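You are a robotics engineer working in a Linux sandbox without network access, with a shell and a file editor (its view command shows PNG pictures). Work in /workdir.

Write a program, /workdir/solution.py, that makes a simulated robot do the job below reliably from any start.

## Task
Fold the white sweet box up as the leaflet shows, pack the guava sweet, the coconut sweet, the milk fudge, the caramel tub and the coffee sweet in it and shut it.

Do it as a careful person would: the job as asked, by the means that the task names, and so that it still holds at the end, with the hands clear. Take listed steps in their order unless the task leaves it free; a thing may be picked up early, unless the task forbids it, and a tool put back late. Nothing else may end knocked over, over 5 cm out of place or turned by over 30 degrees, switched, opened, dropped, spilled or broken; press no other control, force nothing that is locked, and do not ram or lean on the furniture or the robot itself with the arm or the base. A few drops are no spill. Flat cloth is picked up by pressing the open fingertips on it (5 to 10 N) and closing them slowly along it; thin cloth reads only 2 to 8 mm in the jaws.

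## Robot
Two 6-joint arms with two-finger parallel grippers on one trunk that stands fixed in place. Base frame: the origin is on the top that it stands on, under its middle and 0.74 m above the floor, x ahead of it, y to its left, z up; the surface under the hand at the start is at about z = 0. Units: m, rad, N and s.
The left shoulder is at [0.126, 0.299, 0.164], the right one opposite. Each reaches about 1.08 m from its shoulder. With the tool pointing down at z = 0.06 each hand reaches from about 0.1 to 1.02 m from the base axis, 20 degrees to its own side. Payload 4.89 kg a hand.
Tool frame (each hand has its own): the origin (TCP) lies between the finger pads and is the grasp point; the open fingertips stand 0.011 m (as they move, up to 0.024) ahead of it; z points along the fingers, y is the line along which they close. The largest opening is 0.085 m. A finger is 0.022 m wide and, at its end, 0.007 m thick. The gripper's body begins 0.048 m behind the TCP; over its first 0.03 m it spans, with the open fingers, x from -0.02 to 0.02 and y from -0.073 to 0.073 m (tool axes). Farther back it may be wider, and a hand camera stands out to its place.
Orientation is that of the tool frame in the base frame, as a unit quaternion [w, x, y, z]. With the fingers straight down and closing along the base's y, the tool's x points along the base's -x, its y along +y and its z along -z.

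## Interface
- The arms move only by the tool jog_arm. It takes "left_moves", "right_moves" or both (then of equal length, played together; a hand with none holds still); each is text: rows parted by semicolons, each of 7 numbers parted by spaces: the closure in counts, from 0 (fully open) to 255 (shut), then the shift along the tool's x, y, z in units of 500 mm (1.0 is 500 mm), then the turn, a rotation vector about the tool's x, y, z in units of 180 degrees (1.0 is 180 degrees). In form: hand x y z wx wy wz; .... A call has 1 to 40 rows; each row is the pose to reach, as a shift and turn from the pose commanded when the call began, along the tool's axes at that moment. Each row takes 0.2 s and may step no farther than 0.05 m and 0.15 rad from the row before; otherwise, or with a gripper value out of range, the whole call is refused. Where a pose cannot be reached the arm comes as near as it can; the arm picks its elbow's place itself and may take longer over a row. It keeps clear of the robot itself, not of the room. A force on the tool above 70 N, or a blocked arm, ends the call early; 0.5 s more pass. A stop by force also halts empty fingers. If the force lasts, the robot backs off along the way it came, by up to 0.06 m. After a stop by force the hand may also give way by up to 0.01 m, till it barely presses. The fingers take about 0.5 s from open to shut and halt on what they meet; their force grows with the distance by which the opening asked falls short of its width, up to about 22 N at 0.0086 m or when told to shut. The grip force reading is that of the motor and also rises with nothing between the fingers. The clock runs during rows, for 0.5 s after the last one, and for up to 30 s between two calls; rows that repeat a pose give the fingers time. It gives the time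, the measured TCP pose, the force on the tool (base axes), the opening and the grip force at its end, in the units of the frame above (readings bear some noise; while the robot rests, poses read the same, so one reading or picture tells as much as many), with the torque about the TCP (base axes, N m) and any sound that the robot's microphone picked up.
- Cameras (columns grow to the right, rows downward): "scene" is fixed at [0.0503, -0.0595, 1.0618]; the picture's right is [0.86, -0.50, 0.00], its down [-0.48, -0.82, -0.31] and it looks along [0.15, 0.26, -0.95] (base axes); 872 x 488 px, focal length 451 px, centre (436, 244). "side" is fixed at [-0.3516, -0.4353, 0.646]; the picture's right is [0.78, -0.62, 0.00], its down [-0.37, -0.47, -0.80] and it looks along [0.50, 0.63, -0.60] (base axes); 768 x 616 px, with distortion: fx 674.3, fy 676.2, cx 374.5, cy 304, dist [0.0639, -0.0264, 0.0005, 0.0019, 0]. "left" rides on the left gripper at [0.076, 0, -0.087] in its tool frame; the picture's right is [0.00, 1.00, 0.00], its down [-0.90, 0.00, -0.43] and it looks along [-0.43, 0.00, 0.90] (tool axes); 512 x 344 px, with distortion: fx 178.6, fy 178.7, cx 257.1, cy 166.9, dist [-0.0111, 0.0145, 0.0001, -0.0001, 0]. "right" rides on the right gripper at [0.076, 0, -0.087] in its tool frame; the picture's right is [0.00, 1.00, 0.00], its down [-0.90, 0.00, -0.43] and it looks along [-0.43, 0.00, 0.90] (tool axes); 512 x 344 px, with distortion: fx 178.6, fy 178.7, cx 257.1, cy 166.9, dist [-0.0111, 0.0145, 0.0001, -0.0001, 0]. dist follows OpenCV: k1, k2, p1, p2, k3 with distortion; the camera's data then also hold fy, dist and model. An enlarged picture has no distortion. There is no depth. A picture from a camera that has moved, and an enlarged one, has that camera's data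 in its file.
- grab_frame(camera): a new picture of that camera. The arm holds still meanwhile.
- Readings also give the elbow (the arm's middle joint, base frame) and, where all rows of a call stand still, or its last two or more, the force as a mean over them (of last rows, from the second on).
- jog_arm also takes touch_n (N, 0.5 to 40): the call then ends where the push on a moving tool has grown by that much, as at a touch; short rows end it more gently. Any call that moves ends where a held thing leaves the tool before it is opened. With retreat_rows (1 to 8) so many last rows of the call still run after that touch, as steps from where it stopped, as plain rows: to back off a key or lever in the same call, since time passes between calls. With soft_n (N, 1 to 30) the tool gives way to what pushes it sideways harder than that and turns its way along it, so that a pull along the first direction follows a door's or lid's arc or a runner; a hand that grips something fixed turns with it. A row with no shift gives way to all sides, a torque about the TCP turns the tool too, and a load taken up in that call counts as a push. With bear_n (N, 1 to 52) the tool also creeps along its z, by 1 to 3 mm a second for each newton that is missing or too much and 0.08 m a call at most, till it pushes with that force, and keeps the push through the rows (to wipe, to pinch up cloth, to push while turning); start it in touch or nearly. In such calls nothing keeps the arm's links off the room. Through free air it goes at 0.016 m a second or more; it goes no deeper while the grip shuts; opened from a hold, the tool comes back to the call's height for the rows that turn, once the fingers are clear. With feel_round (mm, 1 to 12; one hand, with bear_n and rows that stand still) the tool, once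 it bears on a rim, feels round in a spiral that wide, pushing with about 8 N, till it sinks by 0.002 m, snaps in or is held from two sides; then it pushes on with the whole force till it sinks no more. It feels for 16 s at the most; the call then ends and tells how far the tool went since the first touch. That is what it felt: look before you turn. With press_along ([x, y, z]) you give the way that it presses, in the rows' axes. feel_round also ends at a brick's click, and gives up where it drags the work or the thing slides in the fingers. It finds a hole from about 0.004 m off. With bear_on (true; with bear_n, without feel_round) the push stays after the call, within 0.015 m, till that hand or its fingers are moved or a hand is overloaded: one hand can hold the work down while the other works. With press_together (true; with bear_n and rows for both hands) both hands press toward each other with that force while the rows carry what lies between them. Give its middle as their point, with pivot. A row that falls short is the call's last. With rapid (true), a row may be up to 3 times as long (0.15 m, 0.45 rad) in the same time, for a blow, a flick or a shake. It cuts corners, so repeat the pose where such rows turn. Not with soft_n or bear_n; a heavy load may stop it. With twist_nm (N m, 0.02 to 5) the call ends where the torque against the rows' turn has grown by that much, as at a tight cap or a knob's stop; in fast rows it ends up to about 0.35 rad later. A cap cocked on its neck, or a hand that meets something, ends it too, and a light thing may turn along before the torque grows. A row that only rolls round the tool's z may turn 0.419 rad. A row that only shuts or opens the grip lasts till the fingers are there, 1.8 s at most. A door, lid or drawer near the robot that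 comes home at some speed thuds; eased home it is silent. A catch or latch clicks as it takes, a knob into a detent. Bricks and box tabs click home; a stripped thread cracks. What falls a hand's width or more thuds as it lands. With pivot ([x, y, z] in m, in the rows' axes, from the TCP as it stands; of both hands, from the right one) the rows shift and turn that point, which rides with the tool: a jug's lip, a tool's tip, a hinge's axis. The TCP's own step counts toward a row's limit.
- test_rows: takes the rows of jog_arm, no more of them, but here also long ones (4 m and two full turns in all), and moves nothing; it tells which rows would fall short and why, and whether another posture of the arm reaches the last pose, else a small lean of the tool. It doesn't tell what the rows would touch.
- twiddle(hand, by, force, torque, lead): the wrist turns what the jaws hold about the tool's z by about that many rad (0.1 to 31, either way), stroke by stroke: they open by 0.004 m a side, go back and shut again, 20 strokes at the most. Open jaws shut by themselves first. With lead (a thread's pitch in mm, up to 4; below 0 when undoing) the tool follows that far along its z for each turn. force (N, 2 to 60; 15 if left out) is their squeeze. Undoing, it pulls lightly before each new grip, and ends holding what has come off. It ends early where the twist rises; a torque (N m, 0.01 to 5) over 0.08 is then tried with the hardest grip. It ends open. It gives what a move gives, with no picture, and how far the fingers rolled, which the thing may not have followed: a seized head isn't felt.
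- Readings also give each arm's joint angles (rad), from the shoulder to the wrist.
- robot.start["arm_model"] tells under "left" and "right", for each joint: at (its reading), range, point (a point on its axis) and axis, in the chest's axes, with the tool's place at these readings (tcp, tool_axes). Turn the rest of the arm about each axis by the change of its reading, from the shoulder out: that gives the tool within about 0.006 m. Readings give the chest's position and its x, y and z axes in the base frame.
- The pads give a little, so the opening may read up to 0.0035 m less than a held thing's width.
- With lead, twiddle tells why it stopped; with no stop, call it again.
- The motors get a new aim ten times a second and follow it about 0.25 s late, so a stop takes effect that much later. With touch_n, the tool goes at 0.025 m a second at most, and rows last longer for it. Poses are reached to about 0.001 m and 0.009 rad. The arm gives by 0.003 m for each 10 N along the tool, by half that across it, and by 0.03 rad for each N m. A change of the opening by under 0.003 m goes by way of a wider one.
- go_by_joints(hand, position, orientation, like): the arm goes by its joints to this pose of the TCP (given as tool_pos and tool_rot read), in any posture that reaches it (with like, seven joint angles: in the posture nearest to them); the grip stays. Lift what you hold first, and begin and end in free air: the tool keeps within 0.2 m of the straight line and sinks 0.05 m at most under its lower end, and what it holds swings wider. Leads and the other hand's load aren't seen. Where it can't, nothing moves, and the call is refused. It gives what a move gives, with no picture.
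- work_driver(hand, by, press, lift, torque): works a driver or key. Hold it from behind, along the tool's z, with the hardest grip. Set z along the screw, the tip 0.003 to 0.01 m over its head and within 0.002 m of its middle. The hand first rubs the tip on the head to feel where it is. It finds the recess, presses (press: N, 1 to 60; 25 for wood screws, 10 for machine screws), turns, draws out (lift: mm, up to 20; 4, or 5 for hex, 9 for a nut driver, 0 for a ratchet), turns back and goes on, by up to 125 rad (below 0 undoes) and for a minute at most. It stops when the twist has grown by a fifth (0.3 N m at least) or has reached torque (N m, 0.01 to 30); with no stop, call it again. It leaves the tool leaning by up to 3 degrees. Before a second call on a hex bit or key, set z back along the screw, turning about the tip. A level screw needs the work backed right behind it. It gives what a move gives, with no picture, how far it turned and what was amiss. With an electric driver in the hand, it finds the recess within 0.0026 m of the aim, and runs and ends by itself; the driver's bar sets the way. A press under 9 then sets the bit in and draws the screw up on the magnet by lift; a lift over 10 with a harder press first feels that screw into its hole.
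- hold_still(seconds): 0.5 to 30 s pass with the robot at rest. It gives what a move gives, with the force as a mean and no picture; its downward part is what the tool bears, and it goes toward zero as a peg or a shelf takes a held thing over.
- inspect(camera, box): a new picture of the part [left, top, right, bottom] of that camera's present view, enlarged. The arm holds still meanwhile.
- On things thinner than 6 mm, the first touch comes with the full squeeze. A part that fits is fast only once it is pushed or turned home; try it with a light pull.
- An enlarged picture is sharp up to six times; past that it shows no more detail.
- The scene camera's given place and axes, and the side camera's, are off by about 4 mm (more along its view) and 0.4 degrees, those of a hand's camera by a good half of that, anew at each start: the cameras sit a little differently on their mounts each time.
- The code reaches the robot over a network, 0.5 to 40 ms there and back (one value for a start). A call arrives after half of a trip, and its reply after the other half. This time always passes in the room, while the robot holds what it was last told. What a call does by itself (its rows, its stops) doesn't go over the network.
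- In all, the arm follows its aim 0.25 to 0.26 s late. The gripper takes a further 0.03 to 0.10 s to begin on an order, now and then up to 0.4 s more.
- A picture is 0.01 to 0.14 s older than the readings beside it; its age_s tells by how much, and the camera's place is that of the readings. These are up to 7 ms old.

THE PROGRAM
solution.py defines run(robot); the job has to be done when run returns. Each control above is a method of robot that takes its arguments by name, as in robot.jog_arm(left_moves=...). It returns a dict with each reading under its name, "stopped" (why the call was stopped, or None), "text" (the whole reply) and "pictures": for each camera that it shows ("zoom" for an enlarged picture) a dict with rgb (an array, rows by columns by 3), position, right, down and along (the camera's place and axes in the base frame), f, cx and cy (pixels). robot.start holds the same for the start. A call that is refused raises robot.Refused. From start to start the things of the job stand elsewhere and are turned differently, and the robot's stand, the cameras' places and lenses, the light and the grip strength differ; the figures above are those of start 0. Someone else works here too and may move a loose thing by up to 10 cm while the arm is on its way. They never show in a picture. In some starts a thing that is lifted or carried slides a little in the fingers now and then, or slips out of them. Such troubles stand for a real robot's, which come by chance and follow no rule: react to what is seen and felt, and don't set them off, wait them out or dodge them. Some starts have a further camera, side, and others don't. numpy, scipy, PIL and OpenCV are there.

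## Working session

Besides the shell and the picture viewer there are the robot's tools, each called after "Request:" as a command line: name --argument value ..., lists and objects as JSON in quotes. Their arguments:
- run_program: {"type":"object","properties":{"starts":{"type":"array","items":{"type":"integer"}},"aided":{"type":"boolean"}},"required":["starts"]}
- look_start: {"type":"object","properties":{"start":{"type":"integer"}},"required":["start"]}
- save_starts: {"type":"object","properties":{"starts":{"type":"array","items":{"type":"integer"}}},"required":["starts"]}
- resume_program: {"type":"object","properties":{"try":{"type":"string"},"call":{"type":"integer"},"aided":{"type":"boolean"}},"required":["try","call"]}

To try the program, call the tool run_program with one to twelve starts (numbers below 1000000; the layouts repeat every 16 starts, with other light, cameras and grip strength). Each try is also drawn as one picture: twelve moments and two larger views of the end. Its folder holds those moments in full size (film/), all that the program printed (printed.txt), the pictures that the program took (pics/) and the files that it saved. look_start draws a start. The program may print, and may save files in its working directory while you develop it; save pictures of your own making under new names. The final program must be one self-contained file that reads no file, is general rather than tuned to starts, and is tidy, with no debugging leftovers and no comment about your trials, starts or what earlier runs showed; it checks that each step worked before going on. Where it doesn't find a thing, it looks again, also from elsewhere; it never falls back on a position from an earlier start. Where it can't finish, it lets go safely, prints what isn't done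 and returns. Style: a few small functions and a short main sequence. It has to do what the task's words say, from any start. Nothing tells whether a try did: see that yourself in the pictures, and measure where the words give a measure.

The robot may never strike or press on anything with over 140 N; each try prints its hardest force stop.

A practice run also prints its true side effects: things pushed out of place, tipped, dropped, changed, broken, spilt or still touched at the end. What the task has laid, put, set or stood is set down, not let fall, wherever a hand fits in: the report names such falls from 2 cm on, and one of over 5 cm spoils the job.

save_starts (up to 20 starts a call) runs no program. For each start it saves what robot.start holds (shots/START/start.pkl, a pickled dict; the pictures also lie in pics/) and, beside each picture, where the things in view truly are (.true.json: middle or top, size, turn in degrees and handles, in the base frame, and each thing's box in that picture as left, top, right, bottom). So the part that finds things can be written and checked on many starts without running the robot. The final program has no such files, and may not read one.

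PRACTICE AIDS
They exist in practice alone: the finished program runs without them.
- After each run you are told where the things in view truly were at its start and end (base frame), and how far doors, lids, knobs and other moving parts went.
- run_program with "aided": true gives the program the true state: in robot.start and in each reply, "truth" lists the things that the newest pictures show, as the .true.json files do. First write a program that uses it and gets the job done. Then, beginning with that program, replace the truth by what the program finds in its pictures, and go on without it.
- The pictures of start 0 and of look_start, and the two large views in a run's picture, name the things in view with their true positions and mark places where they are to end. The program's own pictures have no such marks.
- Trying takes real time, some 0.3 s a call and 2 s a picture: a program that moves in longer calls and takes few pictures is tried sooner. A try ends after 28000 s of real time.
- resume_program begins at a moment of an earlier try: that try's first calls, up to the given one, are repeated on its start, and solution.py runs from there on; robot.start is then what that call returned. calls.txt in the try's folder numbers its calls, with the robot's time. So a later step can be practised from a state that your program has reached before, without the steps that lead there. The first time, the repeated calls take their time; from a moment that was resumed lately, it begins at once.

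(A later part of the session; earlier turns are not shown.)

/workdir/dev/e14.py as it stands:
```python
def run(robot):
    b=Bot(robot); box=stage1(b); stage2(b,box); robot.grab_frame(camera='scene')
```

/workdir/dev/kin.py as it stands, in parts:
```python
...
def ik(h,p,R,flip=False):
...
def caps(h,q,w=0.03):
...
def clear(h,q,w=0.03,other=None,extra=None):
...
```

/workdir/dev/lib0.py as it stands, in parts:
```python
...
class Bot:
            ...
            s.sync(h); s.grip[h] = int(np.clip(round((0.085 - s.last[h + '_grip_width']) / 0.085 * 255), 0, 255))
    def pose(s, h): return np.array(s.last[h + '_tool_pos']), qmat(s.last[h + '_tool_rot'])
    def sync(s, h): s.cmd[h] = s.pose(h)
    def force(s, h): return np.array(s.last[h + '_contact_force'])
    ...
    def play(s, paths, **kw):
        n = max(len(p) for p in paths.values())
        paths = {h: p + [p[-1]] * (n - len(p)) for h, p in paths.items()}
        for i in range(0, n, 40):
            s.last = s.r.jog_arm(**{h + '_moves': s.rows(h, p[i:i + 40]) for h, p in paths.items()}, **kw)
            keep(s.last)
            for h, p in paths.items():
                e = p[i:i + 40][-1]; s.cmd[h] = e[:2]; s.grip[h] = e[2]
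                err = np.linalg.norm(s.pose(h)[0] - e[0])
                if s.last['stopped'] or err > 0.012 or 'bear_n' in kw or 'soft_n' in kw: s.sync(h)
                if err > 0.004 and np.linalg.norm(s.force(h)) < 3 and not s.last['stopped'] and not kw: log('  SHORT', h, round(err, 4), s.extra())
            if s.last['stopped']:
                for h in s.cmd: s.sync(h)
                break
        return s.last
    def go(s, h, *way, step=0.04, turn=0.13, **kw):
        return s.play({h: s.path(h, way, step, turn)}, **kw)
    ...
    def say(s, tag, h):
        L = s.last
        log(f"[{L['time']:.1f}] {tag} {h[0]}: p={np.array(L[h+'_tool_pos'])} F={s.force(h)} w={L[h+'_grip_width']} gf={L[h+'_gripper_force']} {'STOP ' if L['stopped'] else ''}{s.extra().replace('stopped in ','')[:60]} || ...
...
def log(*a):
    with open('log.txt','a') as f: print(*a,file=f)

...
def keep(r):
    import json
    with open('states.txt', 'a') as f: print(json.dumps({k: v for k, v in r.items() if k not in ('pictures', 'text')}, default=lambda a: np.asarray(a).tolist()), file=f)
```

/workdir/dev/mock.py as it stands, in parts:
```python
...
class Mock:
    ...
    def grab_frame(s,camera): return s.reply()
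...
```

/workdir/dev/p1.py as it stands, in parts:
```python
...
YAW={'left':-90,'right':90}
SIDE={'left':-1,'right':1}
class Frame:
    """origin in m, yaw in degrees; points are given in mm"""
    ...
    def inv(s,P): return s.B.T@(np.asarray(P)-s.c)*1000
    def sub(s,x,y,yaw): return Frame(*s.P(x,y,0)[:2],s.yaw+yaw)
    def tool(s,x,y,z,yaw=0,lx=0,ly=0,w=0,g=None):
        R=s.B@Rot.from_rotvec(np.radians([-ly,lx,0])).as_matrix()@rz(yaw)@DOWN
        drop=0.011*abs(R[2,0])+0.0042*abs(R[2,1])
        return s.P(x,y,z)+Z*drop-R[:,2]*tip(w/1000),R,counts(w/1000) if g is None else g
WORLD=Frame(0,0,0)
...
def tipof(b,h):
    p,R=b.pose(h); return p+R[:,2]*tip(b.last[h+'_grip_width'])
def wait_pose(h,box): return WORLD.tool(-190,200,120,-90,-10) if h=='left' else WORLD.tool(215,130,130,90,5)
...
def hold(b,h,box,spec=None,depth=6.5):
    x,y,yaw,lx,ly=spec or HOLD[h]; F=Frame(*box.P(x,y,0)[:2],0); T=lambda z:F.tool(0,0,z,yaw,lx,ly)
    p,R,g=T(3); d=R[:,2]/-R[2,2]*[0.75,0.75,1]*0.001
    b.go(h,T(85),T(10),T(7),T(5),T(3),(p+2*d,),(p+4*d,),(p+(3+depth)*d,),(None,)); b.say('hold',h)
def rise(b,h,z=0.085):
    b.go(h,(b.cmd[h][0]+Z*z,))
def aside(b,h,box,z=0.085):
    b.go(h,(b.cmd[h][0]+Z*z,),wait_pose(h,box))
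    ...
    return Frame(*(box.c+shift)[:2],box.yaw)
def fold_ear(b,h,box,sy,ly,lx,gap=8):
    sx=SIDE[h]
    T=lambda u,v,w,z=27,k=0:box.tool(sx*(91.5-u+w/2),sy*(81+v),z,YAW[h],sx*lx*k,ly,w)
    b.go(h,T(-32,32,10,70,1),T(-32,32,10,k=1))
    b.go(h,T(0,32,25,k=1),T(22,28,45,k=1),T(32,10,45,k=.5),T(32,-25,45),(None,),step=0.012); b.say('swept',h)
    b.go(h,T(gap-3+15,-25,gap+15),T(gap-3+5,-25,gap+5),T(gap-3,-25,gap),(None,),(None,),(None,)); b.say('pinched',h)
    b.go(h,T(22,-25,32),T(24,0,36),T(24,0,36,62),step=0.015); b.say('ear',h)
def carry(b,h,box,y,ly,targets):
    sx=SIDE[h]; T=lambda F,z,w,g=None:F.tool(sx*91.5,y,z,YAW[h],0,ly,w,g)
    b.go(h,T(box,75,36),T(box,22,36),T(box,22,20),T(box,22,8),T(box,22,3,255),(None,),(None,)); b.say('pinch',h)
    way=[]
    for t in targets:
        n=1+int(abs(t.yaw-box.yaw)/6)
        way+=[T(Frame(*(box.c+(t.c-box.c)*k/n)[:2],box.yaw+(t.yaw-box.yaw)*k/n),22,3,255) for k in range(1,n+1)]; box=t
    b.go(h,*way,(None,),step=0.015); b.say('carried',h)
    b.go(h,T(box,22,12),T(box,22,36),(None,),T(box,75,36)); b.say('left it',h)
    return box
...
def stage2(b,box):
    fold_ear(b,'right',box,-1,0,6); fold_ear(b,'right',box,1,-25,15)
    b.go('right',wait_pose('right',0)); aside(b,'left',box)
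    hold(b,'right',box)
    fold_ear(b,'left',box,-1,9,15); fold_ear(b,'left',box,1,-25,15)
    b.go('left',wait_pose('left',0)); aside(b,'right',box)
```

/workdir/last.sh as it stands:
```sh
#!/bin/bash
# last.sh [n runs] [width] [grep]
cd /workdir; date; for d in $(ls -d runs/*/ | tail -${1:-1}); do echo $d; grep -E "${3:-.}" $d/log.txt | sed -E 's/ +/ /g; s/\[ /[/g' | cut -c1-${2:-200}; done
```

```bash
cd /workdir; for d in 015 016 017; do echo == $d; sed -n '/^def run/,$p' runs/${d}_start12/solution.py | head -50; sed -E 's/ +/ /g' runs/${d}_start12/log.txt | cut -c1-190 | tail -32; done
```

```text
== 015
def run(robot):
    b=Bot(robot); c,B=box_of(b.last)
    U={'left':B@[-1,0,0],'right':B@[1,0,0]}
    RR={'left':blade(U['left'],10,0),'right':blade(U['right'],0,-20,'x')}
    def P(h,r,z):
        R=RR[h]; return c+B@[0,0.0,0]-U[h]*(0.0915+r+0.011)+Z*z-R[:,2]*0.024,R,255
    b.go('left',P('left',0.057,0.03),P('left',-0.03,0.03),P('left',-0.03,0.008),P('left',-0.03,0.002),P('left',-0.03,-0.002)); b.say('hold','left')
    L=0.049; h='right'; hinge=c+B@[-0.0915,0,0.0015]; ax=B@[0,1,0]
    def face(t):
        t=np.radians(t); s=0.040
        if t<np.radians(80): return L*np.cos(t)+0.0015*np.sin(t),max(0.002,s*np.sin(t)-0.008)
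        return s*np.cos(t)+0.0015*np.sin(t),s*np.sin(t)+0.003-0.0015*np.cos(t)
    def rep(tag):
        p=b.pose(h)[0]; T=np.cross(p-hinge,b.force(h))+b.last[h+'_torque']
        log(f"[{b.last['time']:.1f}] {tag} F={b.force(h)} tau={-T@ax:.3f} {'STOP' if b.last['stopped'] else ''}{b.extra()[:50]} {truth_line(b.last)}")
    def to(a,t,tag):
        b.go(h,*[P(h,*face(x)) for x in np.linspace(a,t,2+int(abs(t-a)/15))],(None,),(None,),(None,),(None,)); rep(f'{tag}{t}')
    b.go(h,P(h,0.055,0.003)); a=20
    for t in (30,45,60,40,20,60,75,90,70,50,30,90,105,120,100,80,55,120,135,150,125,100,75,150,165,175,150,125,100,85):
        to(a,t,'to'); a=t
    b.last=robot.hold_still(seconds=10); rep('later')
    robot.grab_frame(camera='scene')
[42.1] to20 F=[ 0. -0.6 0. ] tau=0.009 BOX [85, 175, 2] -178 t0; ls=26; rs=8
[44.2] to60 F=[6.3 0.5 3.3] tau=0.158 BOX [84, 175, 2] -178 t0; ls=54; rs=8
[46.2] to75 F=[4.2 1.7 1.3] tau=0.168 BOX [84, 175, 2] -178 t0; ls=69; rs=8
[48.1] to90 F=[ 3. -1.8 -0.8] tau=0.184 BOX [84, 175, 6] -178 t3; ls=81; rs=8; bw=1
 SHORT right 0.0046 
[50.1] to70 F=[ 2.1 -0.1 -0.9] tau=0.105 BOX [84, 175, 2] -178 t0; ls=66; rs=8
[52.0] to50 F=[ 0.4 0.5 -0.1] tau=0.033 BOX [84, 175, 2] -178 t0; ls=47; rs=8
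[54.0] to30 F=[-0.5 0.1 0.3] tau=-0.063 BOX [84, 175, 2] -178 t0; ls=41; rs=8
[56.5] to90 F=[ 2.8 0. -0.3] tau=0.173 BOX [84, 175, 6] -178 t3; ls=83; rs=8; bw=1
[58.5] to105 F=[ 4.9 1.2 -0.2] tau=0.217 BOX [84, 175, 6] -178 t3; ls=99; rs=8; bw=1
[60.5] to120 F=[3. 0.3 0.1] tau=0.093 BOX [84, 175, 4] -178 t1; ls=114; rs=8
[62.4] to100 F=[ 1.8 -0.5 0. ] tau=0.085 BOX [84, 175, 2] -178 t0; ls=96; rs=8
 SHORT right 0.004 
[64.4] to80 F=[ 0.7 0.2 -0.5] tau=0.035 BOX [84, 175, 2] -178 t0; ls=79; rs=8
[66.3] to55 F=[-0.9 0.7 -0.7] tau=-0.023 BOX [84, 175, 2] -178 t0; ls=59; rs=8
[68.9] to120 F=[3. 1.1 1.6] tau=0.145 BOX [84, 175, 2] -178 t0; ls=115; rs=8
[70.8] to135 F=[ 2. -0.5 1.8] tau=0.138 BOX [84, 174, 2] -178 t0; ls=130; rs=8
[72.8] to150 F=[2.5 1.8 7.4] tau=0.281 BOX [84, 174, 1] -178 t0; ls=140; rs=8; lbe=-11; lfe=-11
[74.7] to125 F=[ 0.9 -0.3 0.2] tau=0.014 BOX [84, 174, 2] -178 t0; ls=120; rs=8; lbe=-1; lfe=-1
[76.7] to100 F=[1.3 1.4 0.2] tau=0.097 BOX [84, 174, 2] -178 t0; ls=96; rs=8; lbe=-1; lfe=-1
[78.6] to75 F=[-0.1 -0.3 0.1] tau=0.002 BOX [84, 174, 2] -178 t0; ls=76; rs=8; lbe=-1; lfe=-1
[81.4] to150 F=[ 3.3 -0.8 7.3] tau=0.304 BOX [84, 174, 1] -178 t0; ls=140; rs=8; lbe=-11; lfe=-11
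[83.3] to165 F=[ 4.1 -0.3 15.3] tau=0.636 BOX [84, 174, 1] -178 t0; ls=151; rs=8; lbe=-42; lfe=-42
[85.1] to175 F=[ 1. -0.5 17.8] tau=0.679 BOX [84, 174, 1] -178 t0; ls=160; rs=8; lbe=-76; lfe=-76
 SHORT right 0.0045 
[87.0] to150 F=[-0.1 -1.2 2. ] tau=0.105 BOX [84, 174, 2] -178 t0; ls=145; rs=8; lbe=-37; lfe=-37
 SHORT right 0.0047 
[89.0] to125 F=[ 0.8 -1.5 0.8] tau=0.061 BOX [84, 174, 2] -178 t0; ls=120; rs=8; lbe=-37; lfe=-37
 SHORT right 0.0045 
[90.9] to100 F=[ 0.6 -0.2 -0.2] tau=0.038 BOX [84, 174, 2] -178 t0; ls=96; rs=8; lbe=-37; lfe=-37
[92.9] to85 F=[-0.7 0. -0.6] tau=-0.064 BOX [84, 174, 2] -178 t0; ls=90; rs=8; lbe=-37; lfe=-37
[103.4] later F=[ 0.3 0.1 -0.7] tau=0.053 BOX [85, 174, 2] -178 t0; ls=90; rs=8; lbe=-37; lfe=-37
== 016
def run(robot):
    b=Bot(robot); c,B=box_of(b.last); h='right'
    b.cmd['left']=(b.cmd['left'][0]-Z*0.006,b.cmd['left'][1])
    b.go(h,(b.cmd[h][0]+[0.02,0,0.04],))
    def ear(sx,sy,a,z,s=0.040):
        a_=np.radians(a); d=np.array([-sx*np.sin(a_),sy*np.cos(a_),0]); n=np.array([-sx*np.cos(a_),-sy*np.sin(a_),0])
        R=blade(B@[1,0,0],0,0,MODE)
        hw=0.011*abs(B@n@R[:,0])+0.0045*abs(B@n@R[:,1])
        return c+B@(np.array([sx*0.0915,sy*0.081,0])+s*d-n*(0.0015+hw))+Z*z-R[:,2]*0.024,R,255
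    MODE='x'
    for sy in (1,):
        b.go(h,ear(-1,sy,-55,0.07),ear(-1,sy,-55,0.028)); b.say('at',h)
        a=-55
        for t in (0,45,90,50,130,90,145,100,160,120,70):
            b.go(h,*[ear(-1,sy,x,0.028) for x in np.linspace(a,t,2+int(abs(t-a)/20))],(None,)); b.say(f'ear{t}',h); a=t
        b.go(h,ear(-1,sy,a,0.07))
    robot.grab_frame(camera='scene')
    # pole test
    b.go('left',(b.cmd['left'][0]+Z*0.1,),([-0.15,0.2,0.2],DOWN),([-0.3,0.35,0.25],rz(-45)@DOWN))
    R=rx(-15)@blade(B@[1,0,0],0,0,'y'); p=c+B@[-0.0915,-0.03,0.04]
    b.go(h,(p+Z*0.06,R,170),(p,),(p,R,255),(None,),(None,)); b.say('pinch',h)
    for q in ([0.12,0.13,0.04],[0.08,0.13,0.04],[0.04,0.13,0.04],[0.01,0.13,0.04],[0.01,0.11,0.04],[0.01,0.11,0.06],[0.01,0.11,0.08],[0.01,0.11,0.11],[0.01,0.11,0.15]):
        b.go(h,(q,),(None,),(None,),step=0.02); b.say('mv',h)
        if q[2] in (0.04,0.11) and q[1]==0.11: robot.grab_frame(camera='side')
[61.0] at r: p=[0.2165 0.085 0.0514] F=[-0.1 -0.5 1.6] w=0.0 gf=31.5 || BOX [84, 175, 2] -178 t0; lbe=-2; rs=8; ls=32
[62.6] ear0 r: p=[0.1922 0.0591 0.0503] F=[-0.4 0. 0.3] w=0.0 gf=31.2 || BOX [84, 175, 2] -178 t0; lbe=-2; rs=8; ls=38
[64.1] ear45 r: p=[0.1577 0.0596 0.0508] F=[ 0.5 -0.7 -0.1] w=0.0 gf=31.5 || BOX [84, 175, 2] -178 t0; rs=8; lbe=-2; ls=38
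[65.7] ear90 r: p=[0.1374 0.0895 0.0524] F=[ 0.1 -0.3 -0.6] w=0.0 gf=31.3 || BOX [85, 175, 2] -178 t0; rs=8; lbe=-2; ls=38
[67.2] ear50 r: p=[0.1558 0.0611 0.053 ] F=[-0.3 0.3 -0.4] w=0.0 gf=31.5 || BOX [85, 175, 2] -178 t0; rs=8; lbe=-2; ls=38
[69.2] ear130 r: p=[0.1386 0.1123 0.0517] F=[-1. 0.6 -0.5] w=0.0 gf=31.3 || BOX [85, 175, 2] -178 t0; rs=8; lbe=-2; ls=38
[70.7] ear90 r: p=[0.1387 0.0889 0.0517] F=[-0.3 1.7 -0.4] w=0.0 gf=31.6 || BOX [85, 175, 2] -178 t0; rs=8; lbe=-2; ls=38
[72.3] ear145 r: p=[0.1426 0.1209 0.0519] F=[ 0.1 -0.4 1.1] w=0.0 gf=31.0 || BOX [85, 175, 2] -178 t0; rs=8; lbe=-2; ls=38
[73.8] ear100 r: p=[0.1351 0.0952 0.0515] F=[0.1 0.4 0.6] w=0.0 gf=31.5 || BOX [85, 175, 2] -178 t0; rs=8; lbe=-2; ls=38
[75.6] ear160 r: p=[0.1509 0.1281 0.052 ] F=[ 0. 0.5 -0.1] w=0.0 gf=31.6 || BOX [85, 175, 2] -178 t0; rs=8; ls=38; lbe=-2
[77.1] ear120 r: p=[0.1386 0.1062 0.0519] F=[ 0.5 0.5 -0.9] w=0.0 gf=31.8 || BOX [85, 175, 2] -178 t0; rs=8; lbe=-2; ls=38
[78.7] ear70 r: p=[0.1442 0.0738 0.0511] F=[-0.5 0.6 0. ] w=0.0 gf=31.0 || BOX [85, 175, 2] -178 t0; rs=8; lbe=-2; ls=38
[88.0] pinch r: p=[0.1734 0.2102 0.0389] F=[-0.6 -0.9 0.1] w=0.0 gf=31.1 || BOX [85, 175, 2] -178 t0; ls=38; lbe=-2; rs=8
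[90.0] mv r: p=[0.1201 0.1314 0.0396] F=[ 0.2 -0.1 0.1] w=0.0 gf=31.6 || BOX [85, 175, 2] -178 t0; ls=38; lbe=-2; rs=8
[91.3] mv r: p=[0.0791 0.1318 0.039 ] F=[-0.6 0.2 0.5] w=0.0 gf=32.0 || BOX [85, 175, 2] -178 t0; rs=8; ls=38; lbe=-2
[92.7] mv r: p=[0.0392 0.1312 0.0395] F=[ 0.6 0.1 -0.1] w=0.0 gf=31.4 || BOX [85, 175, 2] -178 t0; rs=8; ls=38; lbe=-2; rlw=1
[94.0] mv r: p=[0.0091 0.1305 0.0395] F=[ 0. -0.8 0.2] w=0.0 gf=31.6 || BOX [85, 175, 2] -178 t0; rs=8; rlw=1; ls=38
[95.2] mv r: p=[0.0086 0.1115 0.0375] F=[ 0. -0.6 -0.7] w=0.0 gf=31.1 || BOX [85, 175, 2] -178 t0; rs=8; rlw=1; lbe=-2; ls=38
[96.4] mv r: p=[0.0085 0.1113 0.0588] F=[ 0.3 -0.4 -0.7] w=0.0 gf=30.9 || BOX [85, 175, 2] -178 t0; rs=8; rlw=1; lbe=-2; ls=38
[97.5] mv r: p=[0.0082 0.1095 0.0792] F=[ 0.3 -0.5 -0.4] w=0.0 gf=31.0 || BOX [85, 175, 2] -178 t0; rs=8; rlw=1; lbe=-2; ls=38
[98.9] mv r: p=[0.0089 0.1081 0.109 ] F=[0.4 0. 0.3] w=0.0 gf=31.5 || BOX [85, 175, 2] -178 t0; rs=8; rlw=1; lbe=-2; ls=38
[100.3] mv r: p=[0.0095 0.1084 0.148 ] F=[-0.3 -0.2 0.2] w=0.0 gf=30.9 || BOX [85, 175, 2] -178 t0; rs=8; rlw=1; lbe=-2; ls=38
== 017
def run(robot):
    b=Bot(robot); c,B=box_of(b.last); h='right'
    b.cmd['left']=(b.cmd['left'][0]-Z*0.006,b.cmd['left'][1])
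    b.go(h,(b.cmd[h][0]+[0.02,0,0.04],))
    def ear(sx,sy,a,z,s=0.040):
        a_=np.radians(a); d=np.array([-sx*np.sin(a_),sy*np.cos(a_),0]); n=np.array([-sx*np.cos(a_),-sy*np.sin(a_),0])
        R=blade(B@[1,0,0],0,0,MODE)
        hw=0.011*abs(B@n@R[:,0])+0.0045*abs(B@n@R[:,1])
        return c+B@(np.array([sx*0.0915,sy*0.081,0])+s*d-n*(0.0015+hw))+Z*z-R[:,2]*0.024,R,255
    MODE='x'
    for sy in (1,):
        b.go(h,ear(-1,sy,-55,0.07),ear(-1,sy,-55,0.028)); b.say('at',h)
        a=-55
        for t in (0,45,90,50,130,90,145,100,160,120,70):
            b.go(h,*[ear(-1,sy,x,0.028) for x in np.linspace(a,t,2+int(abs(t-a)/20))],(None,)); b.say(f'ear{t}',h); a=t
        b.go(h,ear(-1,sy,a,0.07))
    robot.grab_frame(camera='scene')
    # pole test
    b.go('left',(b.cmd['left'][0]+Z*0.1,),([-0.15,0.2,0.2],DOWN),([-0.3,0.35,0.25],rz(-45)@DOWN))
    R=rx(-15)@blade(B@[1,0,0],0,0,'y'); p=c+B@[-0.0915,-0.03,0.04]
    b.go(h,(p+Z*0.06,R,170),(p,),(p,R,255),(None,),(None,)); b.say('pinch',h)
    for q in ([0.12,0.13,0.04],[0.08,0.13,0.04],[0.04,0.13,0.04],[0.01,0.13,0.04],[0.01,0.11,0.04],[0.01,0.11,0.06],[0.01,0.11,0.08],[0.01,0.11,0.11],[0.01,0.11,0.15]):
        b.go(h,(q,),(None,),(None,),step=0.02); b.say('mv',h)
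        if q[2] in (0.04,0.11) and q[1]==0.11: robot.grab_frame(camera='side')
[105.9] at r: p=[0.2184 0.0848 0.0524] F=[ 1.4 1. -0.7] w=0.0 gf=30.8 || BOX [85, 174, 2] -178 t0; lbe=-37; rs=8; ls=90
[107.5] ear0 r: p=[0.1925 0.056 0.0528] F=[ 1. -0.5 0.2] w=0.0 gf=28.8 || BOX [85, 174, 2] -178 t0; rs=8; ls=90
[109.0] ear45 r: p=[0.161 0.0569 0.0519] F=[-0.1 0.2 0.7] w=0.0 gf=31.3 || BOX [85, 174, 2] -178 t0; lbe=44; rs=8; ls=93
[110.6] ear90 r: p=[0.1387 0.0891 0.0515] F=[-0.1 -1. -0.2] w=0.0 gf=31.3 || BOX [85, 174, 2] -178 t0; lbe=104; rs=8; ls=92
[112.1] ear50 r: p=[0.158 0.0594 0.0527] F=[0.3 0.5 0.8] w=0.0 gf=31.5 || BOX [85, 174, 2] -178 t0; lbe=54; rs=8; ls=88
[114.1] ear130 r: p=[0.1407 0.111 0.0526] F=[-0.5 -0.2 -0.2] w=0.0 gf=31.8 || BOX [85, 174, 2] -178 t0; lbe=133; rs=8; ls=87
[115.6] ear90 r: p=[0.1393 0.088 0.0516] F=[-0.1 -0.4 -0.5] w=0.0 gf=31.6 || BOX [85, 174, 2] -178 t0; lbe=100; rs=8; ls=83
[117.2] ear145 r: p=[0.1441 0.1192 0.0519] F=[-0.3 0.7 -0.5] w=0.0 gf=31.6 || BOX [85, 174, 2] -178 t0; lbe=141; rs=8; ls=82
[118.7] ear100 r: p=[0.1391 0.0939 0.0523] F=[-1.2 -1.4 -0.1] w=0.0 gf=31.7 || BOX [85, 174, 2] -178 t0; lbe=109; rs=8; ls=82
[120.5] ear160 r: p=[0.153 0.1274 0.0519] F=[ 0. -0.8 -0.1] w=0.0 gf=31.6 || BOX [85, 174, 2] -178 t0; lbe=157; rs=8; ls=82; lfe=-37
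[122.0] ear120 r: p=[0.1392 0.1037 0.0528] F=[-0.2 -0.8 0. ] w=0.0 gf=31.2 || BOX [85, 174, 2] -178 t0; lbe=122; rs=8; ls=82
[123.6] ear70 r: p=[0.1455 0.0718 0.0536] F=[-0.4 0.2 -0.1] w=0.0 gf=31.5 || BOX [85, 174, 2] -178 t0; lbe=81; rs=8; ls=82
[132.9] pinch r: p=[0.1748 0.2098 0.04 ] F=[-0.5 1.3 0.8] w=0.0032 gf=33.8 || BOX [84, 174, 2] -178 t0; ls=90; lfe=-37; lbe=81; rs=8
[134.8] mv r: p=[0.1199 0.1281 0.0401] F=[ 1. 0.7 -0.9] w=0.0032 gf=33.6 || BOX [29, 92, 2] -178 t0; ls=90; lfe=-37; lbe=81; rs=8
[136.2] mv r: p=[0.078 0.1281 0.0408] F=[-0.6 -0.6 0.3] w=0.0032 gf=33.3 || BOX [-12, 92, 2] -178 t0; ls=89; lfe=-37; lbe=45; rs=8
[137.5] mv r: p=[0.0403 0.1294 0.0411] F=[6. 2.1 0.2] w=0.0032 gf=33.5 || BOX [-49, 90, 2] -176 t1; ls=89; lfe=-37; lbe=-13; rs=8
[138.9] mv r: p=[0.0103 0.1298 0.0419] F=[11. 1. -0.1] w=0.0089 gf=38.5 || BOX [-69, 69, 2] -162 t1; ls=86; lfe=-37; lbe=-27; rs=8
[140.0] mv r: p=[0.0103 0.1115 0.0427] F=[ 6.6 9.9 -1.8] w=0.0105 gf=38.4 || BOX [-66, 47, 3] -159 t1; ls=85; lfe=-37; lbe=-2; bw=1; rs=8
[141.2] mv r: p=[0.0121 0.1111 0.0593] F=[ 8.3 5.4 -5.6] w=0.0105 gf=39.0 || BOX [-64, 47, 14] -159 t4; ls=83; lfe=-37; lbe=-2; rs=8
[142.4] mv r: p=[0.0125 0.1104 0.0764] F=[ 12.5 1.6 -13.5] w=0.0105 gf=38.1 || BOX [-62, 48, 21] -159 t10; ls=78; lfe=-37; lbe=-2; bw=4; rs=8
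[143.7] mv r: p=[0.0122 0.1043 0.0948] F=[ 14.9 -8. -38.6] w=0.0115 gf=38.4 || BOX [-63, 46, 32] -159 t18; ls=77; lfe=-37; lbe=-3; bw=19; rs=8
[144.8] mv r: p=[0.0142 0.1083 0.1109] F=[ 5.1 8.8 -7.7] w=0.009 gf=38.3 STOP row 3 (right hand): the force on the tool passed its limit a || BOX [-64, 59, 38] -162 t23; ls=84; lfe=-37; lbe=
```

```bash
cd /workdir/dev; python3 - <<'EOF'
p='/workdir/dev/p1.py'; s=open(p).read()
a=s.index("def fold_ear("); e=s.index("def carry(")
s=s[:a]+'''def fold_ear(b,h,box,sy,ly,lx,gap=8):
    sx=SIDE[h]
    T=lambda u,v,w,z=9,k=0:box.tool(sx*(91.5-u+w/2),sy*(81+v),z,YAW[h],sx*lx*k,ly,w)
    b.go(h,T(-36,46,10,70,1),T(-36,46,10,k=1))
    b.go(h,T(-8,46,20,k=1),T(11,43,35,k=1),step=0.012); b.say('s1',h)
    b.go(h,T(25,30,52,k=.8),T(33,12,58,k=.5),step=0.012); b.say('s2',h)
    b.go(h,T(33,-8,58,k=.2),T(26,-27,50),(None,),step=0.012); b.say('swept',h)
    b.go(h,T(gap-3+10,-27,gap+20),T(gap-3+3,-27,gap+6),T(gap-3,-27,gap),(None,),(None,),(None,)); b.say('pinched',h)
    b.go(h,T(22,-25,42),T(26,0,48),T(26,0,48,62),step=0.015); b.say('ear',h)
'''+s[e:]
open(p,'w').write(s)
EOF
cat lib0.py p1.py e14.py > ../solution.py; python3 mock.py 12
cat > e15.py <<'EOF'
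def run(robot):
    b=Bot(robot); box=Frame(0.0335,0.187,0); b.cmd['left']=(b.cmd['left'][0]-Z*0.007,b.cmd['left'][1]); stage2(b,box); robot.grab_frame(camera='scene')
EOF
cat lib0.py p1.py e15.py > ../solution.py
```

```text
TIGHT 53 (0.035, 'palm/palm(o)', 'right', 1, ((0.102), (0.252), (0.031))) ['run:209', 'stage2:203', 'fold_ear:174']
TIGHT 55 (0.015, 'w3/w1(o)', 'right', 6, ((0.103), (0.259), (0.086))) ['run:209', 'stage2:203', 'fold_ear:176']
start 12 time 129 calls 72
```

```bash
cd /workdir/dev; python3 - <<'EOF'
p='/workdir/dev/lib0.py'; s=open(p).read()
s=s.replace("            keep(s.last)\n","")
s=s.replace("""                for h in s.cmd: s.sync(h)
                break
""","""                for h in s.cmd: s.sync(h)
            keep(dict(s.last, cmd=s.cmd, grip=s.grip))
            if s.last['stopped']: break
""")
s=s.replace("""    def pose(s, h):""","""        if s.last['time'] > 0:
            import glob, json
            for f in sorted(glob.glob('/workdir/runs/*/states.txt'))[::-1]:
                m = [r for r in map(json.loads, open(f)) if 'cmd' in r and abs(r['time'] - s.last['time']) < 0.06 and all(np.abs(np.array(r[h + '_tool_pos']) - s.last[h + '_tool_pos']).max() < 5e-4 for h in s.cmd)]
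                if m:
                    s.cmd = {h: (np.array(v[0]), np.array(v[1])) for h, v in m[0]['cmd'].items()}; s.grip = m[0]['grip']; log('restored', f); break
    def pose(s, h):""")
open(p,'w').write(s)
EOF
cat lib0.py p1.py e15.py > ../solution.py
```

```text
(no output)
```

Request:
resume_program --try "020_start12" --call 32 --aided true

```text
start 12: the program ran to its end; ended at 123 s after 30 calls; force stops 1, the hardest at 70 N; side effects: none; picture: runs/022_start12/film.png
truly, at the start (base frame, m): white sweet box middle [0.085, 0.176, 0.002], turned -179.0 degrees; guava sweet middle [0.299, 0.297, 0.018], turned -86.0 degrees; white sweet box inside top [0.085, 0.175, 0.003], turned -179.0 degrees; coconut sweet middle [0.299, 0.207, 0.018], turned -90.0 degrees; milk fudge middle [0.298, 0.117, 0.018], turned -96.0 degrees; caramel tub middle [0.298, 0.027, 0.018], turned -90.0 degrees; coffee sweet middle [0.298, -0.063, 0.018], turned -87.0 degrees; sweet box leaflet middle [0.513, 0.045, 0.133], turned -73.0 degrees; yellow face cloth middle [0.356, 0.613, 0.02], its own corners [[0.258, 0.627, 0.003], [0.335, 0.555, 0.003], [0.529, 0.632, 0.003], [0.325, 0.723, 0.005]], 34% lying open; sweets board middle [0.298, 0.117, 0.005], turned -90.0 degrees; white sweet box left front ear middle [0.2, 0.288, 0.002], turned to -0.0 degrees (shut 90.0, open 0.0); white sweet box left back ear middle [0.203, 0.07, 0.002], turned to 0.0 degrees (shut 90.0, open 0.0); white sweet box left lid wing middle [0.195, -0.037, 0.002], turned to 0.0 degrees (shut 90.0, open 0.0)
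truly, at the end (base frame, m): white sweet box middle [0.029, 0.18, 0.002], turned 179.0 degrees; guava sweet middle [0.299, 0.297, 0.018], turned -86.0 degrees; white sweet box inside top [0.029, 0.178, 0.003], turned 179.0 degrees; coconut sweet middle [0.299, 0.207, 0.018], turned -90.0 degrees; milk fudge middle [0.298, 0.117, 0.018], turned -96.0 degrees; caramel tub middle [0.298, 0.027, 0.018], turned -90.0 degrees; coffee sweet middle [0.298, -0.063, 0.018], turned -87.0 degrees; white sweet box left side middle [0.131, 0.179, 0.024], turned to 64.9 degrees (shut 90.0, open 0.0); white sweet box left back ear middle [0.105, 0.099, 0.035], turned to 92.0 degrees (shut 90.0, open 0.0); sweets board middle [0.298, 0.117, 0.005], turned -90.0 degrees; white sweet box right side middle [-0.071, 0.181, 0.025], turned to 70.5 degrees (shut 90.0, open 0.0); white sweet box right front ear middle [-0.042, 0.259, 0.034], turned to 94.2 degrees (shut 90.0, open 0.0); white sweet box right back ear middle [-0.046, 0.101, 0.034], turned to 92.5 degrees (shut 90.0, open 0.0); white sweet box left front ear middle [0.133, 0.288, 0.024], turned to -0.9 degrees (shut 90.0, open 0.0); white sweet box left lid wing middle [0.132, -0.037, 0.002], turned to 0.1 degrees (shut 90.0, open 0.0); white sweet box back wall middle [0.028, 0.071, 0.002], turned to 0.1 degrees (shut 90.0, open 0.0)
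truly, parts that move: white sweet box left front ear turns from 90 (shut) to 0 (open) degrees: -0 at the start, -10.8 to -0 on the way, -0.9 at the end; white sweet box left back ear turns from 90 (shut) to 0 (open) degrees: 0 at the start, -10.7 to 172 on the way, 92 at the end; white sweet box left lid wing turns from 90 (shut) to 0 (open) degrees: 0 at the start, 0 to 0.1 on the way, 0.1 at the end; white sweet box right side turns from 90 (shut) to 0 (open) degrees: 0 at the start, 0 to 140.3 on the way, 70.5 at the end; white sweet box right front ear turns from 90 (shut) to 0 (open) degrees: -0 at the start, -11.1 to 172 on the way, 94.2 at the end; white sweet box right back ear turns from 90 (shut) to 0 (open) degrees: 0 at the start, -11 to 172 on the way, 92.5 at the end; white sweet box front wall turns from 90 (shut) to 0 (open) degrees: -0 at the start, -0 to 0.3 on the way, 0 at the end; white sweet box wall top turns from 90 (shut) to 0 (open) degrees: -0 at the start, -0 to 0.2 on the way, 0.2 at the end
```

```bash
cd /workdir; ./last.sh 1 200
```

```text
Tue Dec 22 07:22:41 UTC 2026
runs/022_start12/
[70.1] s1 r: p=[0.134 0.0636 0.0303] F=[1.8 -0.8 -0.1] w=0.0348 gf=0.0 || BOX [34, 188, 2] 180 t0; lbe=36; rs=71; ls=86
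[71.4] s2 r: p=[0.1222 0.0952 0.0276] F=[0. -0.8 1.5] w=0.0577 gf=0.9 || BOX [34, 188, 2] 180 t0; lbe=92; rs=71; ls=87
[73.0] swept r: p=[0.1244 0.1332 0.0282] F=[-0.1 0.4 0. ] w=0.0499 gf=0.5 || BOX [34, 187, 2] 180 t0; lbe=144; rs=71; ls=69
[74.9] pinched r: p=[0.1242 0.133 0.0315] F=[-1.9 0.5 -0.6] w=0.009 gf=3.5 || BOX [35, 187, 2] 180 t0; lbe=172; rs=71; ls=88
[76.9] ear r: p=[0.1251 0.1067 0.0812] F=[-0.1 0.2 -0.5] w=0.0486 gf=0.1 || BOX [35, 187, 2] 180 t0; lbe=95; rs=71; ls=66
[80.9] s1 r: p=[0.1394 0.3039 0.0372] F=[4.2 5.1 6.1] w=0.04 gf=0.1 || BOX [29, 184, 2] -178 t0; lfe=-5; rs=71; ls=60
[82.3] s2 r: p=[0.1277 0.2816 0.0358] F=[0.1 0.5 0.4] w=0.061 gf=0.5 STOP row 4 (left hand): the force on the tool passed its limit at || BOX [28, 179, 2] 179 t0; lfe=-1; rs=71; ls=66
[84.1] swept r: p=[0.124 0.2323 0.0317] F=[-0.8 0.2 -0.2] w=0.0504 gf=0.1 || BOX [28, 179, 2] 179 t0; lfe=-1; ls=65; rs=71; lbe=92
[86.0] pinched r: p=[0.1244 0.2298 0.0353] F=[0.1 0.1 0.3] w=0.0076 gf=0.3 || BOX [28, 179, 2] 179 t0; ls=82; lfe=-1; rs=71; lbe=92
[88.0] ear r: p=[0.1232 0.2588 0.0859] F=[0.9 0.6 -1.1] w=0.0488 gf=0.0 || BOX [28, 179, 2] 179 t0; rs=71; lfe=-1; ls=65
[96.8] hold r: p=[0.0724 0.1573 0.0285] F=[3.6 -7.8 25. ] w=0.0 gf=29.1 || BOX [28, 180, 2] 179 t0; ls=65; lbe=92; lfe=-1; rs=71
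[100.1] s1 l: p=[-0.0705 0.0671 0.0331] F=[-1.3 -0.5 0.2] w=0.0348 gf=0.1 || BOX [28, 180, 2] 179 t0; rbe=50; ls=65; lbe=92; rs=86; lfe=-1
[101.5] s2 l: p=[-0.0558 0.0982 0.0297] F=[0.3 -0.4 0.5] w=0.0574 gf=0.3 || BOX [27, 180, 2] 179 t0; rbe=107; ls=65; lbe=92; rs=82; lfe=-1
[103.0] swept l: p=[-0.0569 0.1339 0.0299] F=[0.2 -0.2 0.1] w=0.0509 gf=0.1 || BOX [27, 180, 2] 179 t0; rbe=140; rs=71; ls=65; lbe=92; lfe=-1
[105.4] pinched l: p=[-0.0598 0.1363 0.0343] F=[-10.4 -0.9 2.5] w=0.009 gf=12.3 || BOX [29, 181, 1] 179 t0; rbe=172; rs=90; ls=65; lbe=92; lfe=-1
[107.4] ear l: p=[-0.0557 0.1097 0.0842] F=[-0.2 -0.2 0. ] w=0.0488 gf=0.1 || BOX [29, 181, 2] 179 t0; rbe=94; ls=65; lbe=92; rs=70; lfe=-1
[110.9] s1 l: p=[-0.0709 0.3026 0.0341] F=[-0.9 0.4 -0.3] w=0.035 gf=0.1 || BOX [29, 181, 2] 179 t0; rfe=34; ls=65; lbe=92; rs=92; rbe=93
[112.2] s2 l: p=[-0.0546 0.2723 0.0304] F=[-0.1 0.6 2.4] w=0.0584 gf=1.5 || BOX [30, 179, 2] 180 t0; rfe=103; ls=65; lbe=92; rs=91; rbe=92
[113.8] swept l: p=[-0.0564 0.2318 0.0326] F=[0.2 0.3 -0.1] w=0.0503 gf=0.4 || BOX [30, 179, 2] 180 t0; rfe=138; rs=72; ls=65; lbe=92; rbe=92; lfe=-1
[116.8] pinched l: p=[-0.0581 0.23 0.0357] F=[-6.1 -1. -0.1] w=0.0087 gf=6.7 || BOX [30, 180, 2] 179 t0; rfe=172; rs=90; ls=65; lbe=92; rbe=92; lfe=-1
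[118.7] ear l: p=[-0.0556 0.2605 0.0867] F=[0.5 0.7 0.3] w=0.0481 gf=0.1 || BOX [30, 180, 2] 179 t0; rfe=94; ls=65; lbe=92; rs=70; rbe=92; lfe=-1
```

```bash
cd /workdir/dev; cat opt.py | head -40; grep -n "76.9 s" ../runs/022_start12/calls.txt; python3 - <<'EOF'
p='/workdir/dev/p1.py'; s=open(p).read()
s=s.replace("b.go(h,T(-36,46,10,70,1),T(-36,46,10,k=1))","b.go(h,T(-42,46,10,70,1),(None,),T(-42,46,10,k=1))")
s+='''
def to_B(b,box):
    B=Frame(0.03,0.21,-90)
    b.go('right',box.tool(91.5,55,100,90,0,25,36))
    return carry(b,'right',box,55,25,[Frame(0,0.2,-45),B])
HOLDB=(0,-55,-90,-33,0)
def front(b,box):
    h='right'; F=box.sub(0,84,90); L=104
    T=lambda r,z,lean=-3,w=0:F.tool(r+4.6+w/2,0,z,90,lean,0,w)
    b.go(h,T(L+7,70),(None,),T(L+7,8),T(L+7,5),T(L+7,3),T(L+7,1),T(L+7,-0.3),(None,)); z=-0.3
    for i in range(4):
        if b.force(h)[2]>1.2: break
        z-=0.6; b.go(h,T(L+7,z),(None,),(None,))
    b.say('down',h)
    r=L+1
    for i in range(8):
        b.go(h,T(r,z),(None,),(None,),step=0.003); f=(F.B.T@b.force(h))[0]; b.say('in',h)
        if f>5: break
        r-=(7.5-f)/4
    e=F.inv(tipof(b,h))[0]-4.6; log('edge at',round(e-L,1),'cmd',round(r-L,1),'f',round(f,1),'z',z)
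    for t in (3,6,10,15,20,25,30,35):
        a=np.radians(t); c=a+np.radians(min(0.85*t,22))
        b.go(h,T(r-L+51*np.cos(a)+53*np.cos(c),z+51*np.sin(a)+53*np.sin(c)),(None,),(None,),step=0.006); b.say(f'up{t}',h)
    b.go(h,T(L+10,50),T(L+10,10)); b.say('off',h)
'''
open(p,'w').write(s)
EOF
cat > e16.py <<'EOF'
def run(robot):
    b=Bot(robot); box=Frame(0.0335,0.187,0)
    fold_ear(b,'right',box,1,-25,15)
    b.go('right',wait_pose('right',0)); aside(b,'left',box)
    hold(b,'right',box,depth=4)
    fold_ear(b,'left',box,-1,9,15); fold_ear(b,'left',box,1,-25,15)
    b.go('left',wait_pose('left',0)); rise(b,'right',0.1)
    b.go('left',WORLD.tool(-250,330,150,-90,-10))
    box=to_B(b,box)
    b.go('right',wait_pose('right',0))
    hold(b,'left',box,HOLDB)
    front(b,box); robot.grab_frame(camera='scene')
EOF
cat lib0.py p1.py e16.py > ../solution.py; python3 mock.py 022_start12:76.9
```

```text
from kin import *
from lib0 import blade,Rot
rng=np.random.default_rng(0)
def leanR(lx,ly):
    """lean: the wrist is displaced toward (lx,ly) degrees"""
    return Rot.from_rotvec(np.radians([-ly,lx,0])).as_matrix()
def toolR(yaw,lx,ly): return leanR(lx,ly)@rz(yaw)@DOWN
def stand(C):
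    d=9
    for n in ('w1','w2','w3','cam','fore','palm'):
        for p in C[n][:2]:
            r=C[n][2]; d=min(d,max((0.34+0.55*p[2]-p[0])*0.876-r,p[2]-r-0.27))
    return d+0.02,'stand'
def score(items):
    """items: list of dict hand->(tip,R,w); min clearance"""
    worst=(9,''); cache={}
    for it in items:
        CC={}
        for h,(t,R,w) in it.items():
            key=(h,t.tobytes(),R.tobytes(),w)
            if key not in cache:
                q=ik(h,t-R[:,2]*tip(w),R)
                if q is None: return (-2,'noik '+h)
                c=clear(h,q,w); C=caps(h,q,w); c=min(c,stand(C))
                m=np.minimum(q-LO,HI-q).min(); c=min(c,(m*0.6,'lim%d'%(np.minimum(q-LO,HI-q).argmin()+1)))
                cache[key]=(c,C)
            c,CC[h]=cache[key]; worst=min(worst,(c[0],h[0]+':'+c[1]))
        if len(CC)==2: worst=min(worst,segd(CC['left'],CC['right']))
    return worst
def search(f,lo,hi,n=300,m=500,cap=0.07,pen=None,seeds=3):
    lo=np.array(lo,float); hi=np.array(hi,float)
    def val(x):
        s=f(x); return min(s[0],cap)-(pen(x) if pen else 0),s
    X=lo+(hi-lo)*rng.random((n,len(lo))); V=[val(x) for x in X]; best=None
    for i in np.argsort([-v[0] for v in V])[:seeds]:
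        x,v=X[i],V[i]
        for k in range(m//seeds):
            y=np.clip(x+(hi-lo)*rng.normal(size=len(lo))*0.2*(1-k/(m//seeds)*0.9)*(rng.random(len(lo))<0.4),lo,hi); u=val(y)
            if u[0]>v[0]: x,v=y,u
        if best is None or v[0]>best[1][0]: best=(x,v)
38:38 76.9 s jog_arm
TIGHT 6 (0.031, 'w3/w1(o)', 'right', 6, ((0.126), (0.26), (0.083))) ['run:240', 'fold_ear:182', 'go:61']
TIGHT 17 (0.034, 'cam/shoulder', 'left', 4, ((-0.069), (0.301), (0.041))) ['run:243', 'fold_ear:178', 'go:61']
TIGHT 18 (0.033, 'cam/shoulder', 'left', 0, ((-0.066), (0.295), (0.04))) ['run:243', 'fold_ear:179', 'go:61']
TIGHT 21 (0.034, 'cam/shoulder', 'left', 2, ((-0.055), (0.259), (0.039))) ['run:243', 'fold_ear:182', 'go:61']
TIGHT 25 (0.034, 'w3/base(o)', 'right', 11, ((0.127), (0.252), (0.123))) ['run:246', 'to_B:217', 'go:61']
TIGHT 26 (0.006, 'w3/base(o)', 'right', 2, ((0.128), (0.252), (0.045))) ['run:246', 'to_B:218', 'carry:185']
TIGHT 27 (0.017, 'w3/base(o)', 'right', 0, ((0.129), (0.245), (0.046))) ['run:246', 'to_B:218', 'carry:190']
start 022_start12:76.9 time 88 calls 52
```

```bash
cd /workdir/dev; cat > o20.py <<'EOF'
from opt import *
import lib0
exec(open('lib0.py').read()); exec(open('p1.py').read())
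def cl(h,pose,w):
    q=ik(h,pose[0],pose[1]); 
    if q is None: return (-1,'noik')
    o='left' if h=='right' else 'right'
    P=WORLD.tool(-250,330,150,-90,-10); C=caps(o,ik(o,P[0],P[1]),0)
    return clear(h,q,w,other=C)
A=Frame(0.03,0.187,0)
for y in (20,35,50):
  for ly in (0,8,14,20):
    out=[]
    for F in (A,Frame(0.015,0.195,-22),Frame(0,0.2,-45),Frame(-0.023,0.21,-90),Frame(0.035,0.21,-90)):
        c=cl('right',F.tool(91.5,y,22,90,0,ly,36),0.036); out.append(f"{c[0]:.3f} {c[1]}")
    print(y,ly,out)
EOF
python3 o20.py
```

```text
20 0 ['0.076 cam/w1', '0.076 cam/w1', '0.069 w2/tube', '-0.004 w2/tube', '0.040 w2/tube']
20 8 ['0.075 cam/w1', '0.076 cam/w1', '0.082 cam/w1', '0.024 w2/tube', '0.056 palm/bracket']
20 14 ['0.070 w3/base(o)', '0.076 cam/w1', '0.082 cam/w1', '0.045 w2/tube', '0.059 palm/bracket']
20 20 ['0.048 w2/base(o)', '0.076 cam/w1', '0.081 cam/w1', '0.051 palm/bracket', '0.063 palm/bracket']
35 0 ['0.076 cam/w1', '0.076 cam/w1', '0.082 cam/w1', '0.007 w2/tube', '0.052 w2/tube']
35 8 ['0.075 w3/base(o)', '0.076 cam/w1', '0.082 cam/w1', '0.036 w2/tube', '0.062 palm/bracket']
35 14 ['0.056 w3/base(o)', '0.076 cam/w1', '0.082 cam/w1', '0.051 palm/bracket', '0.067 palm/bracket']
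35 20 ['0.037 w3/base(o)', '0.074 w3/base(o)', '0.081 cam/w1', '0.051 palm/bracket', '0.072 palm/bracket']
50 0 ['0.076 cam/w1', '0.076 cam/w1', '0.082 cam/w1', '0.018 w2/tube', '0.063 palm/bracket']
50 8 ['0.061 w3/base(o)', '0.076 cam/w1', '0.082 cam/w1', '0.048 w2/tube', '0.070 palm/bracket']
50 14 ['0.043 w3/base(o)', '0.076 cam/w1', '0.081 cam/w1', '0.052 palm/bracket', '0.076 palm/bracket']
50 20 ['0.024 w3/base(o)', '0.065 w3/base(o)', '0.081 cam/w1', '0.053 palm/bracket', '0.081 palm/bracket']
```

```bash
cd /workdir/dev; sed -i "s/box.tool(91.5,55,100,90,0,25,36)/box.tool(91.5,35,100,90,0,14,36)/; s/carry(b,'right',box,55,25,/carry(b,'right',box,35,14,/" p1.py; cat lib0.py p1.py e16.py > ../solution.py; python3 mock.py 022_start12:76.9
```

```text
TIGHT 6 (0.031, 'w3/w1(o)', 'right', 6, ((0.126), (0.26), (0.083))) ['run:240', 'fold_ear:182', 'go:61']
TIGHT 17 (0.034, 'cam/shoulder', 'left', 4, ((-0.069), (0.301), (0.041))) ['run:243', 'fold_ear:178', 'go:61']
TIGHT 18 (0.033, 'cam/shoulder', 'left', 0, ((-0.066), (0.295), (0.04))) ['run:243', 'fold_ear:179', 'go:61']
TIGHT 21 (0.034, 'cam/shoulder', 'left', 2, ((-0.055), (0.259), (0.039))) ['run:243', 'fold_ear:182', 'go:61']
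start 022_start12:76.9 time 88 calls 52
```

Request:
resume_program --try "022_start12" --call 38 --aided true

```text
start 12: the program ran to its end; ended at 166 s after 49 calls; force stops 0; side effects: sweet box is still touched; sweet box right front ear is still touched; picture: runs/023_start12/film.png
truly, at the start (base frame, m): white sweet box middle [0.085, 0.176, 0.002], turned -179.0 degrees; guava sweet middle [0.299, 0.297, 0.018], turned -86.0 degrees; white sweet box inside top [0.085, 0.175, 0.003], turned -179.0 degrees; coconut sweet middle [0.299, 0.207, 0.018], turned -90.0 degrees; milk fudge middle [0.298, 0.117, 0.018], turned -96.0 degrees; caramel tub middle [0.298, 0.027, 0.018], turned -90.0 degrees; coffee sweet middle [0.298, -0.063, 0.018], turned -87.0 degrees; sweet box leaflet middle [0.513, 0.045, 0.133], turned -73.0 degrees; yellow face cloth middle [0.356, 0.613, 0.02], its own corners [[0.258, 0.627, 0.003], [0.335, 0.555, 0.003], [0.529, 0.632, 0.003], [0.325, 0.723, 0.005]], 34% lying open; sweets board middle [0.298, 0.117, 0.005], turned -90.0 degrees; white sweet box left front ear middle [0.2, 0.288, 0.002], turned to -0.0 degrees (shut 90.0, open 0.0); white sweet box left back ear middle [0.203, 0.07, 0.002], turned to 0.0 degrees (shut 90.0, open 0.0); white sweet box left lid wing middle [0.195, -0.037, 0.002], turned to 0.0 degrees (shut 90.0, open 0.0)
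truly, at the end (base frame, m): white sweet box middle [-0.027, 0.216, 0.001], turned 116.0 degrees; guava sweet middle [0.299, 0.297, 0.018], turned -86.0 degrees; white sweet box inside top [-0.028, 0.215, 0.003], turned 116.0 degrees; coconut sweet middle [0.299, 0.207, 0.018], turned -90.0 degrees; milk fudge middle [0.298, 0.117, 0.018], turned -96.0 degrees; caramel tub middle [0.298, 0.027, 0.018], turned -90.0 degrees; coffee sweet middle [0.298, -0.063, 0.018], turned -87.0 degrees; white sweet box back wall middle [-0.124, 0.168, 0.002], turned to 0.1 degrees (shut 90.0, open 0.0); white sweet box left side middle [0.02, 0.12, 0.021], turned to 52.0 degrees (shut 90.0, open 0.0); white sweet box right side middle [-0.073, 0.311, 0.022], turned to 56.2 degrees (shut 90.0, open 0.0); white sweet box left back ear middle [-0.061, 0.105, 0.038], turned to 91.8 degrees (shut 90.0, open 0.0); white sweet box right back ear middle [-0.135, 0.255, 0.037], turned to 90.6 degrees (shut 90.0, open 0.0); sweets board middle [0.298, 0.117, 0.005], turned -90.0 degrees; white sweet box front wall middle [0.071, 0.264, 0.002], turned to 0.1 degrees (shut 90.0, open 0.0); white sweet box left front ear middle [0.082, 0.176, 0.039], turned to 91.5 degrees (shut 90.0, open 0.0); white sweet box right front ear middle [0.008, 0.323, 0.038], turned to 94.7 degrees (shut 90.0, open 0.0)
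truly, parts that move: white sweet box left front ear turns from 90 (shut) to 0 (open) degrees: -0 at the start, -0.5 to 172 on the way, 91.5 at the end; white sweet box left back ear turns from 90 (shut) to 0 (open) degrees: 0 at the start, -0.5 to 172 on the way, 91.8 at the end; white sweet box left lid wing turns from 90 (shut) to 0 (open) degrees: 0 at the start, 0 to 0.1 on the way, 0.1 at the end; white sweet box right side turns from 90 (shut) to 0 (open) degrees: 71.4 at the start, 55.6 to 92.1 on the way, 56.2 at the end; white sweet box right front ear turns from 90 (shut) to 0 (open) degrees: -0.5 at the start, -0.5 to 172 on the way, 94.7 at the end; white sweet box front wall turns from 90 (shut) to 0 (open) degrees: 0 at the start, 0 to 0.6 on the way, 0.1 at the end; white sweet box right back ear turns from 90 (shut) to 0 (open) degrees: -0.5 at the start, -0.5 to 172 on the way, 90.6 at the end; white sweet box back wall turns from 90 (shut) to 0 (open) degrees: 0.2 at the start, -1.9 to 0.2 on the way, 0.1 at the end
```

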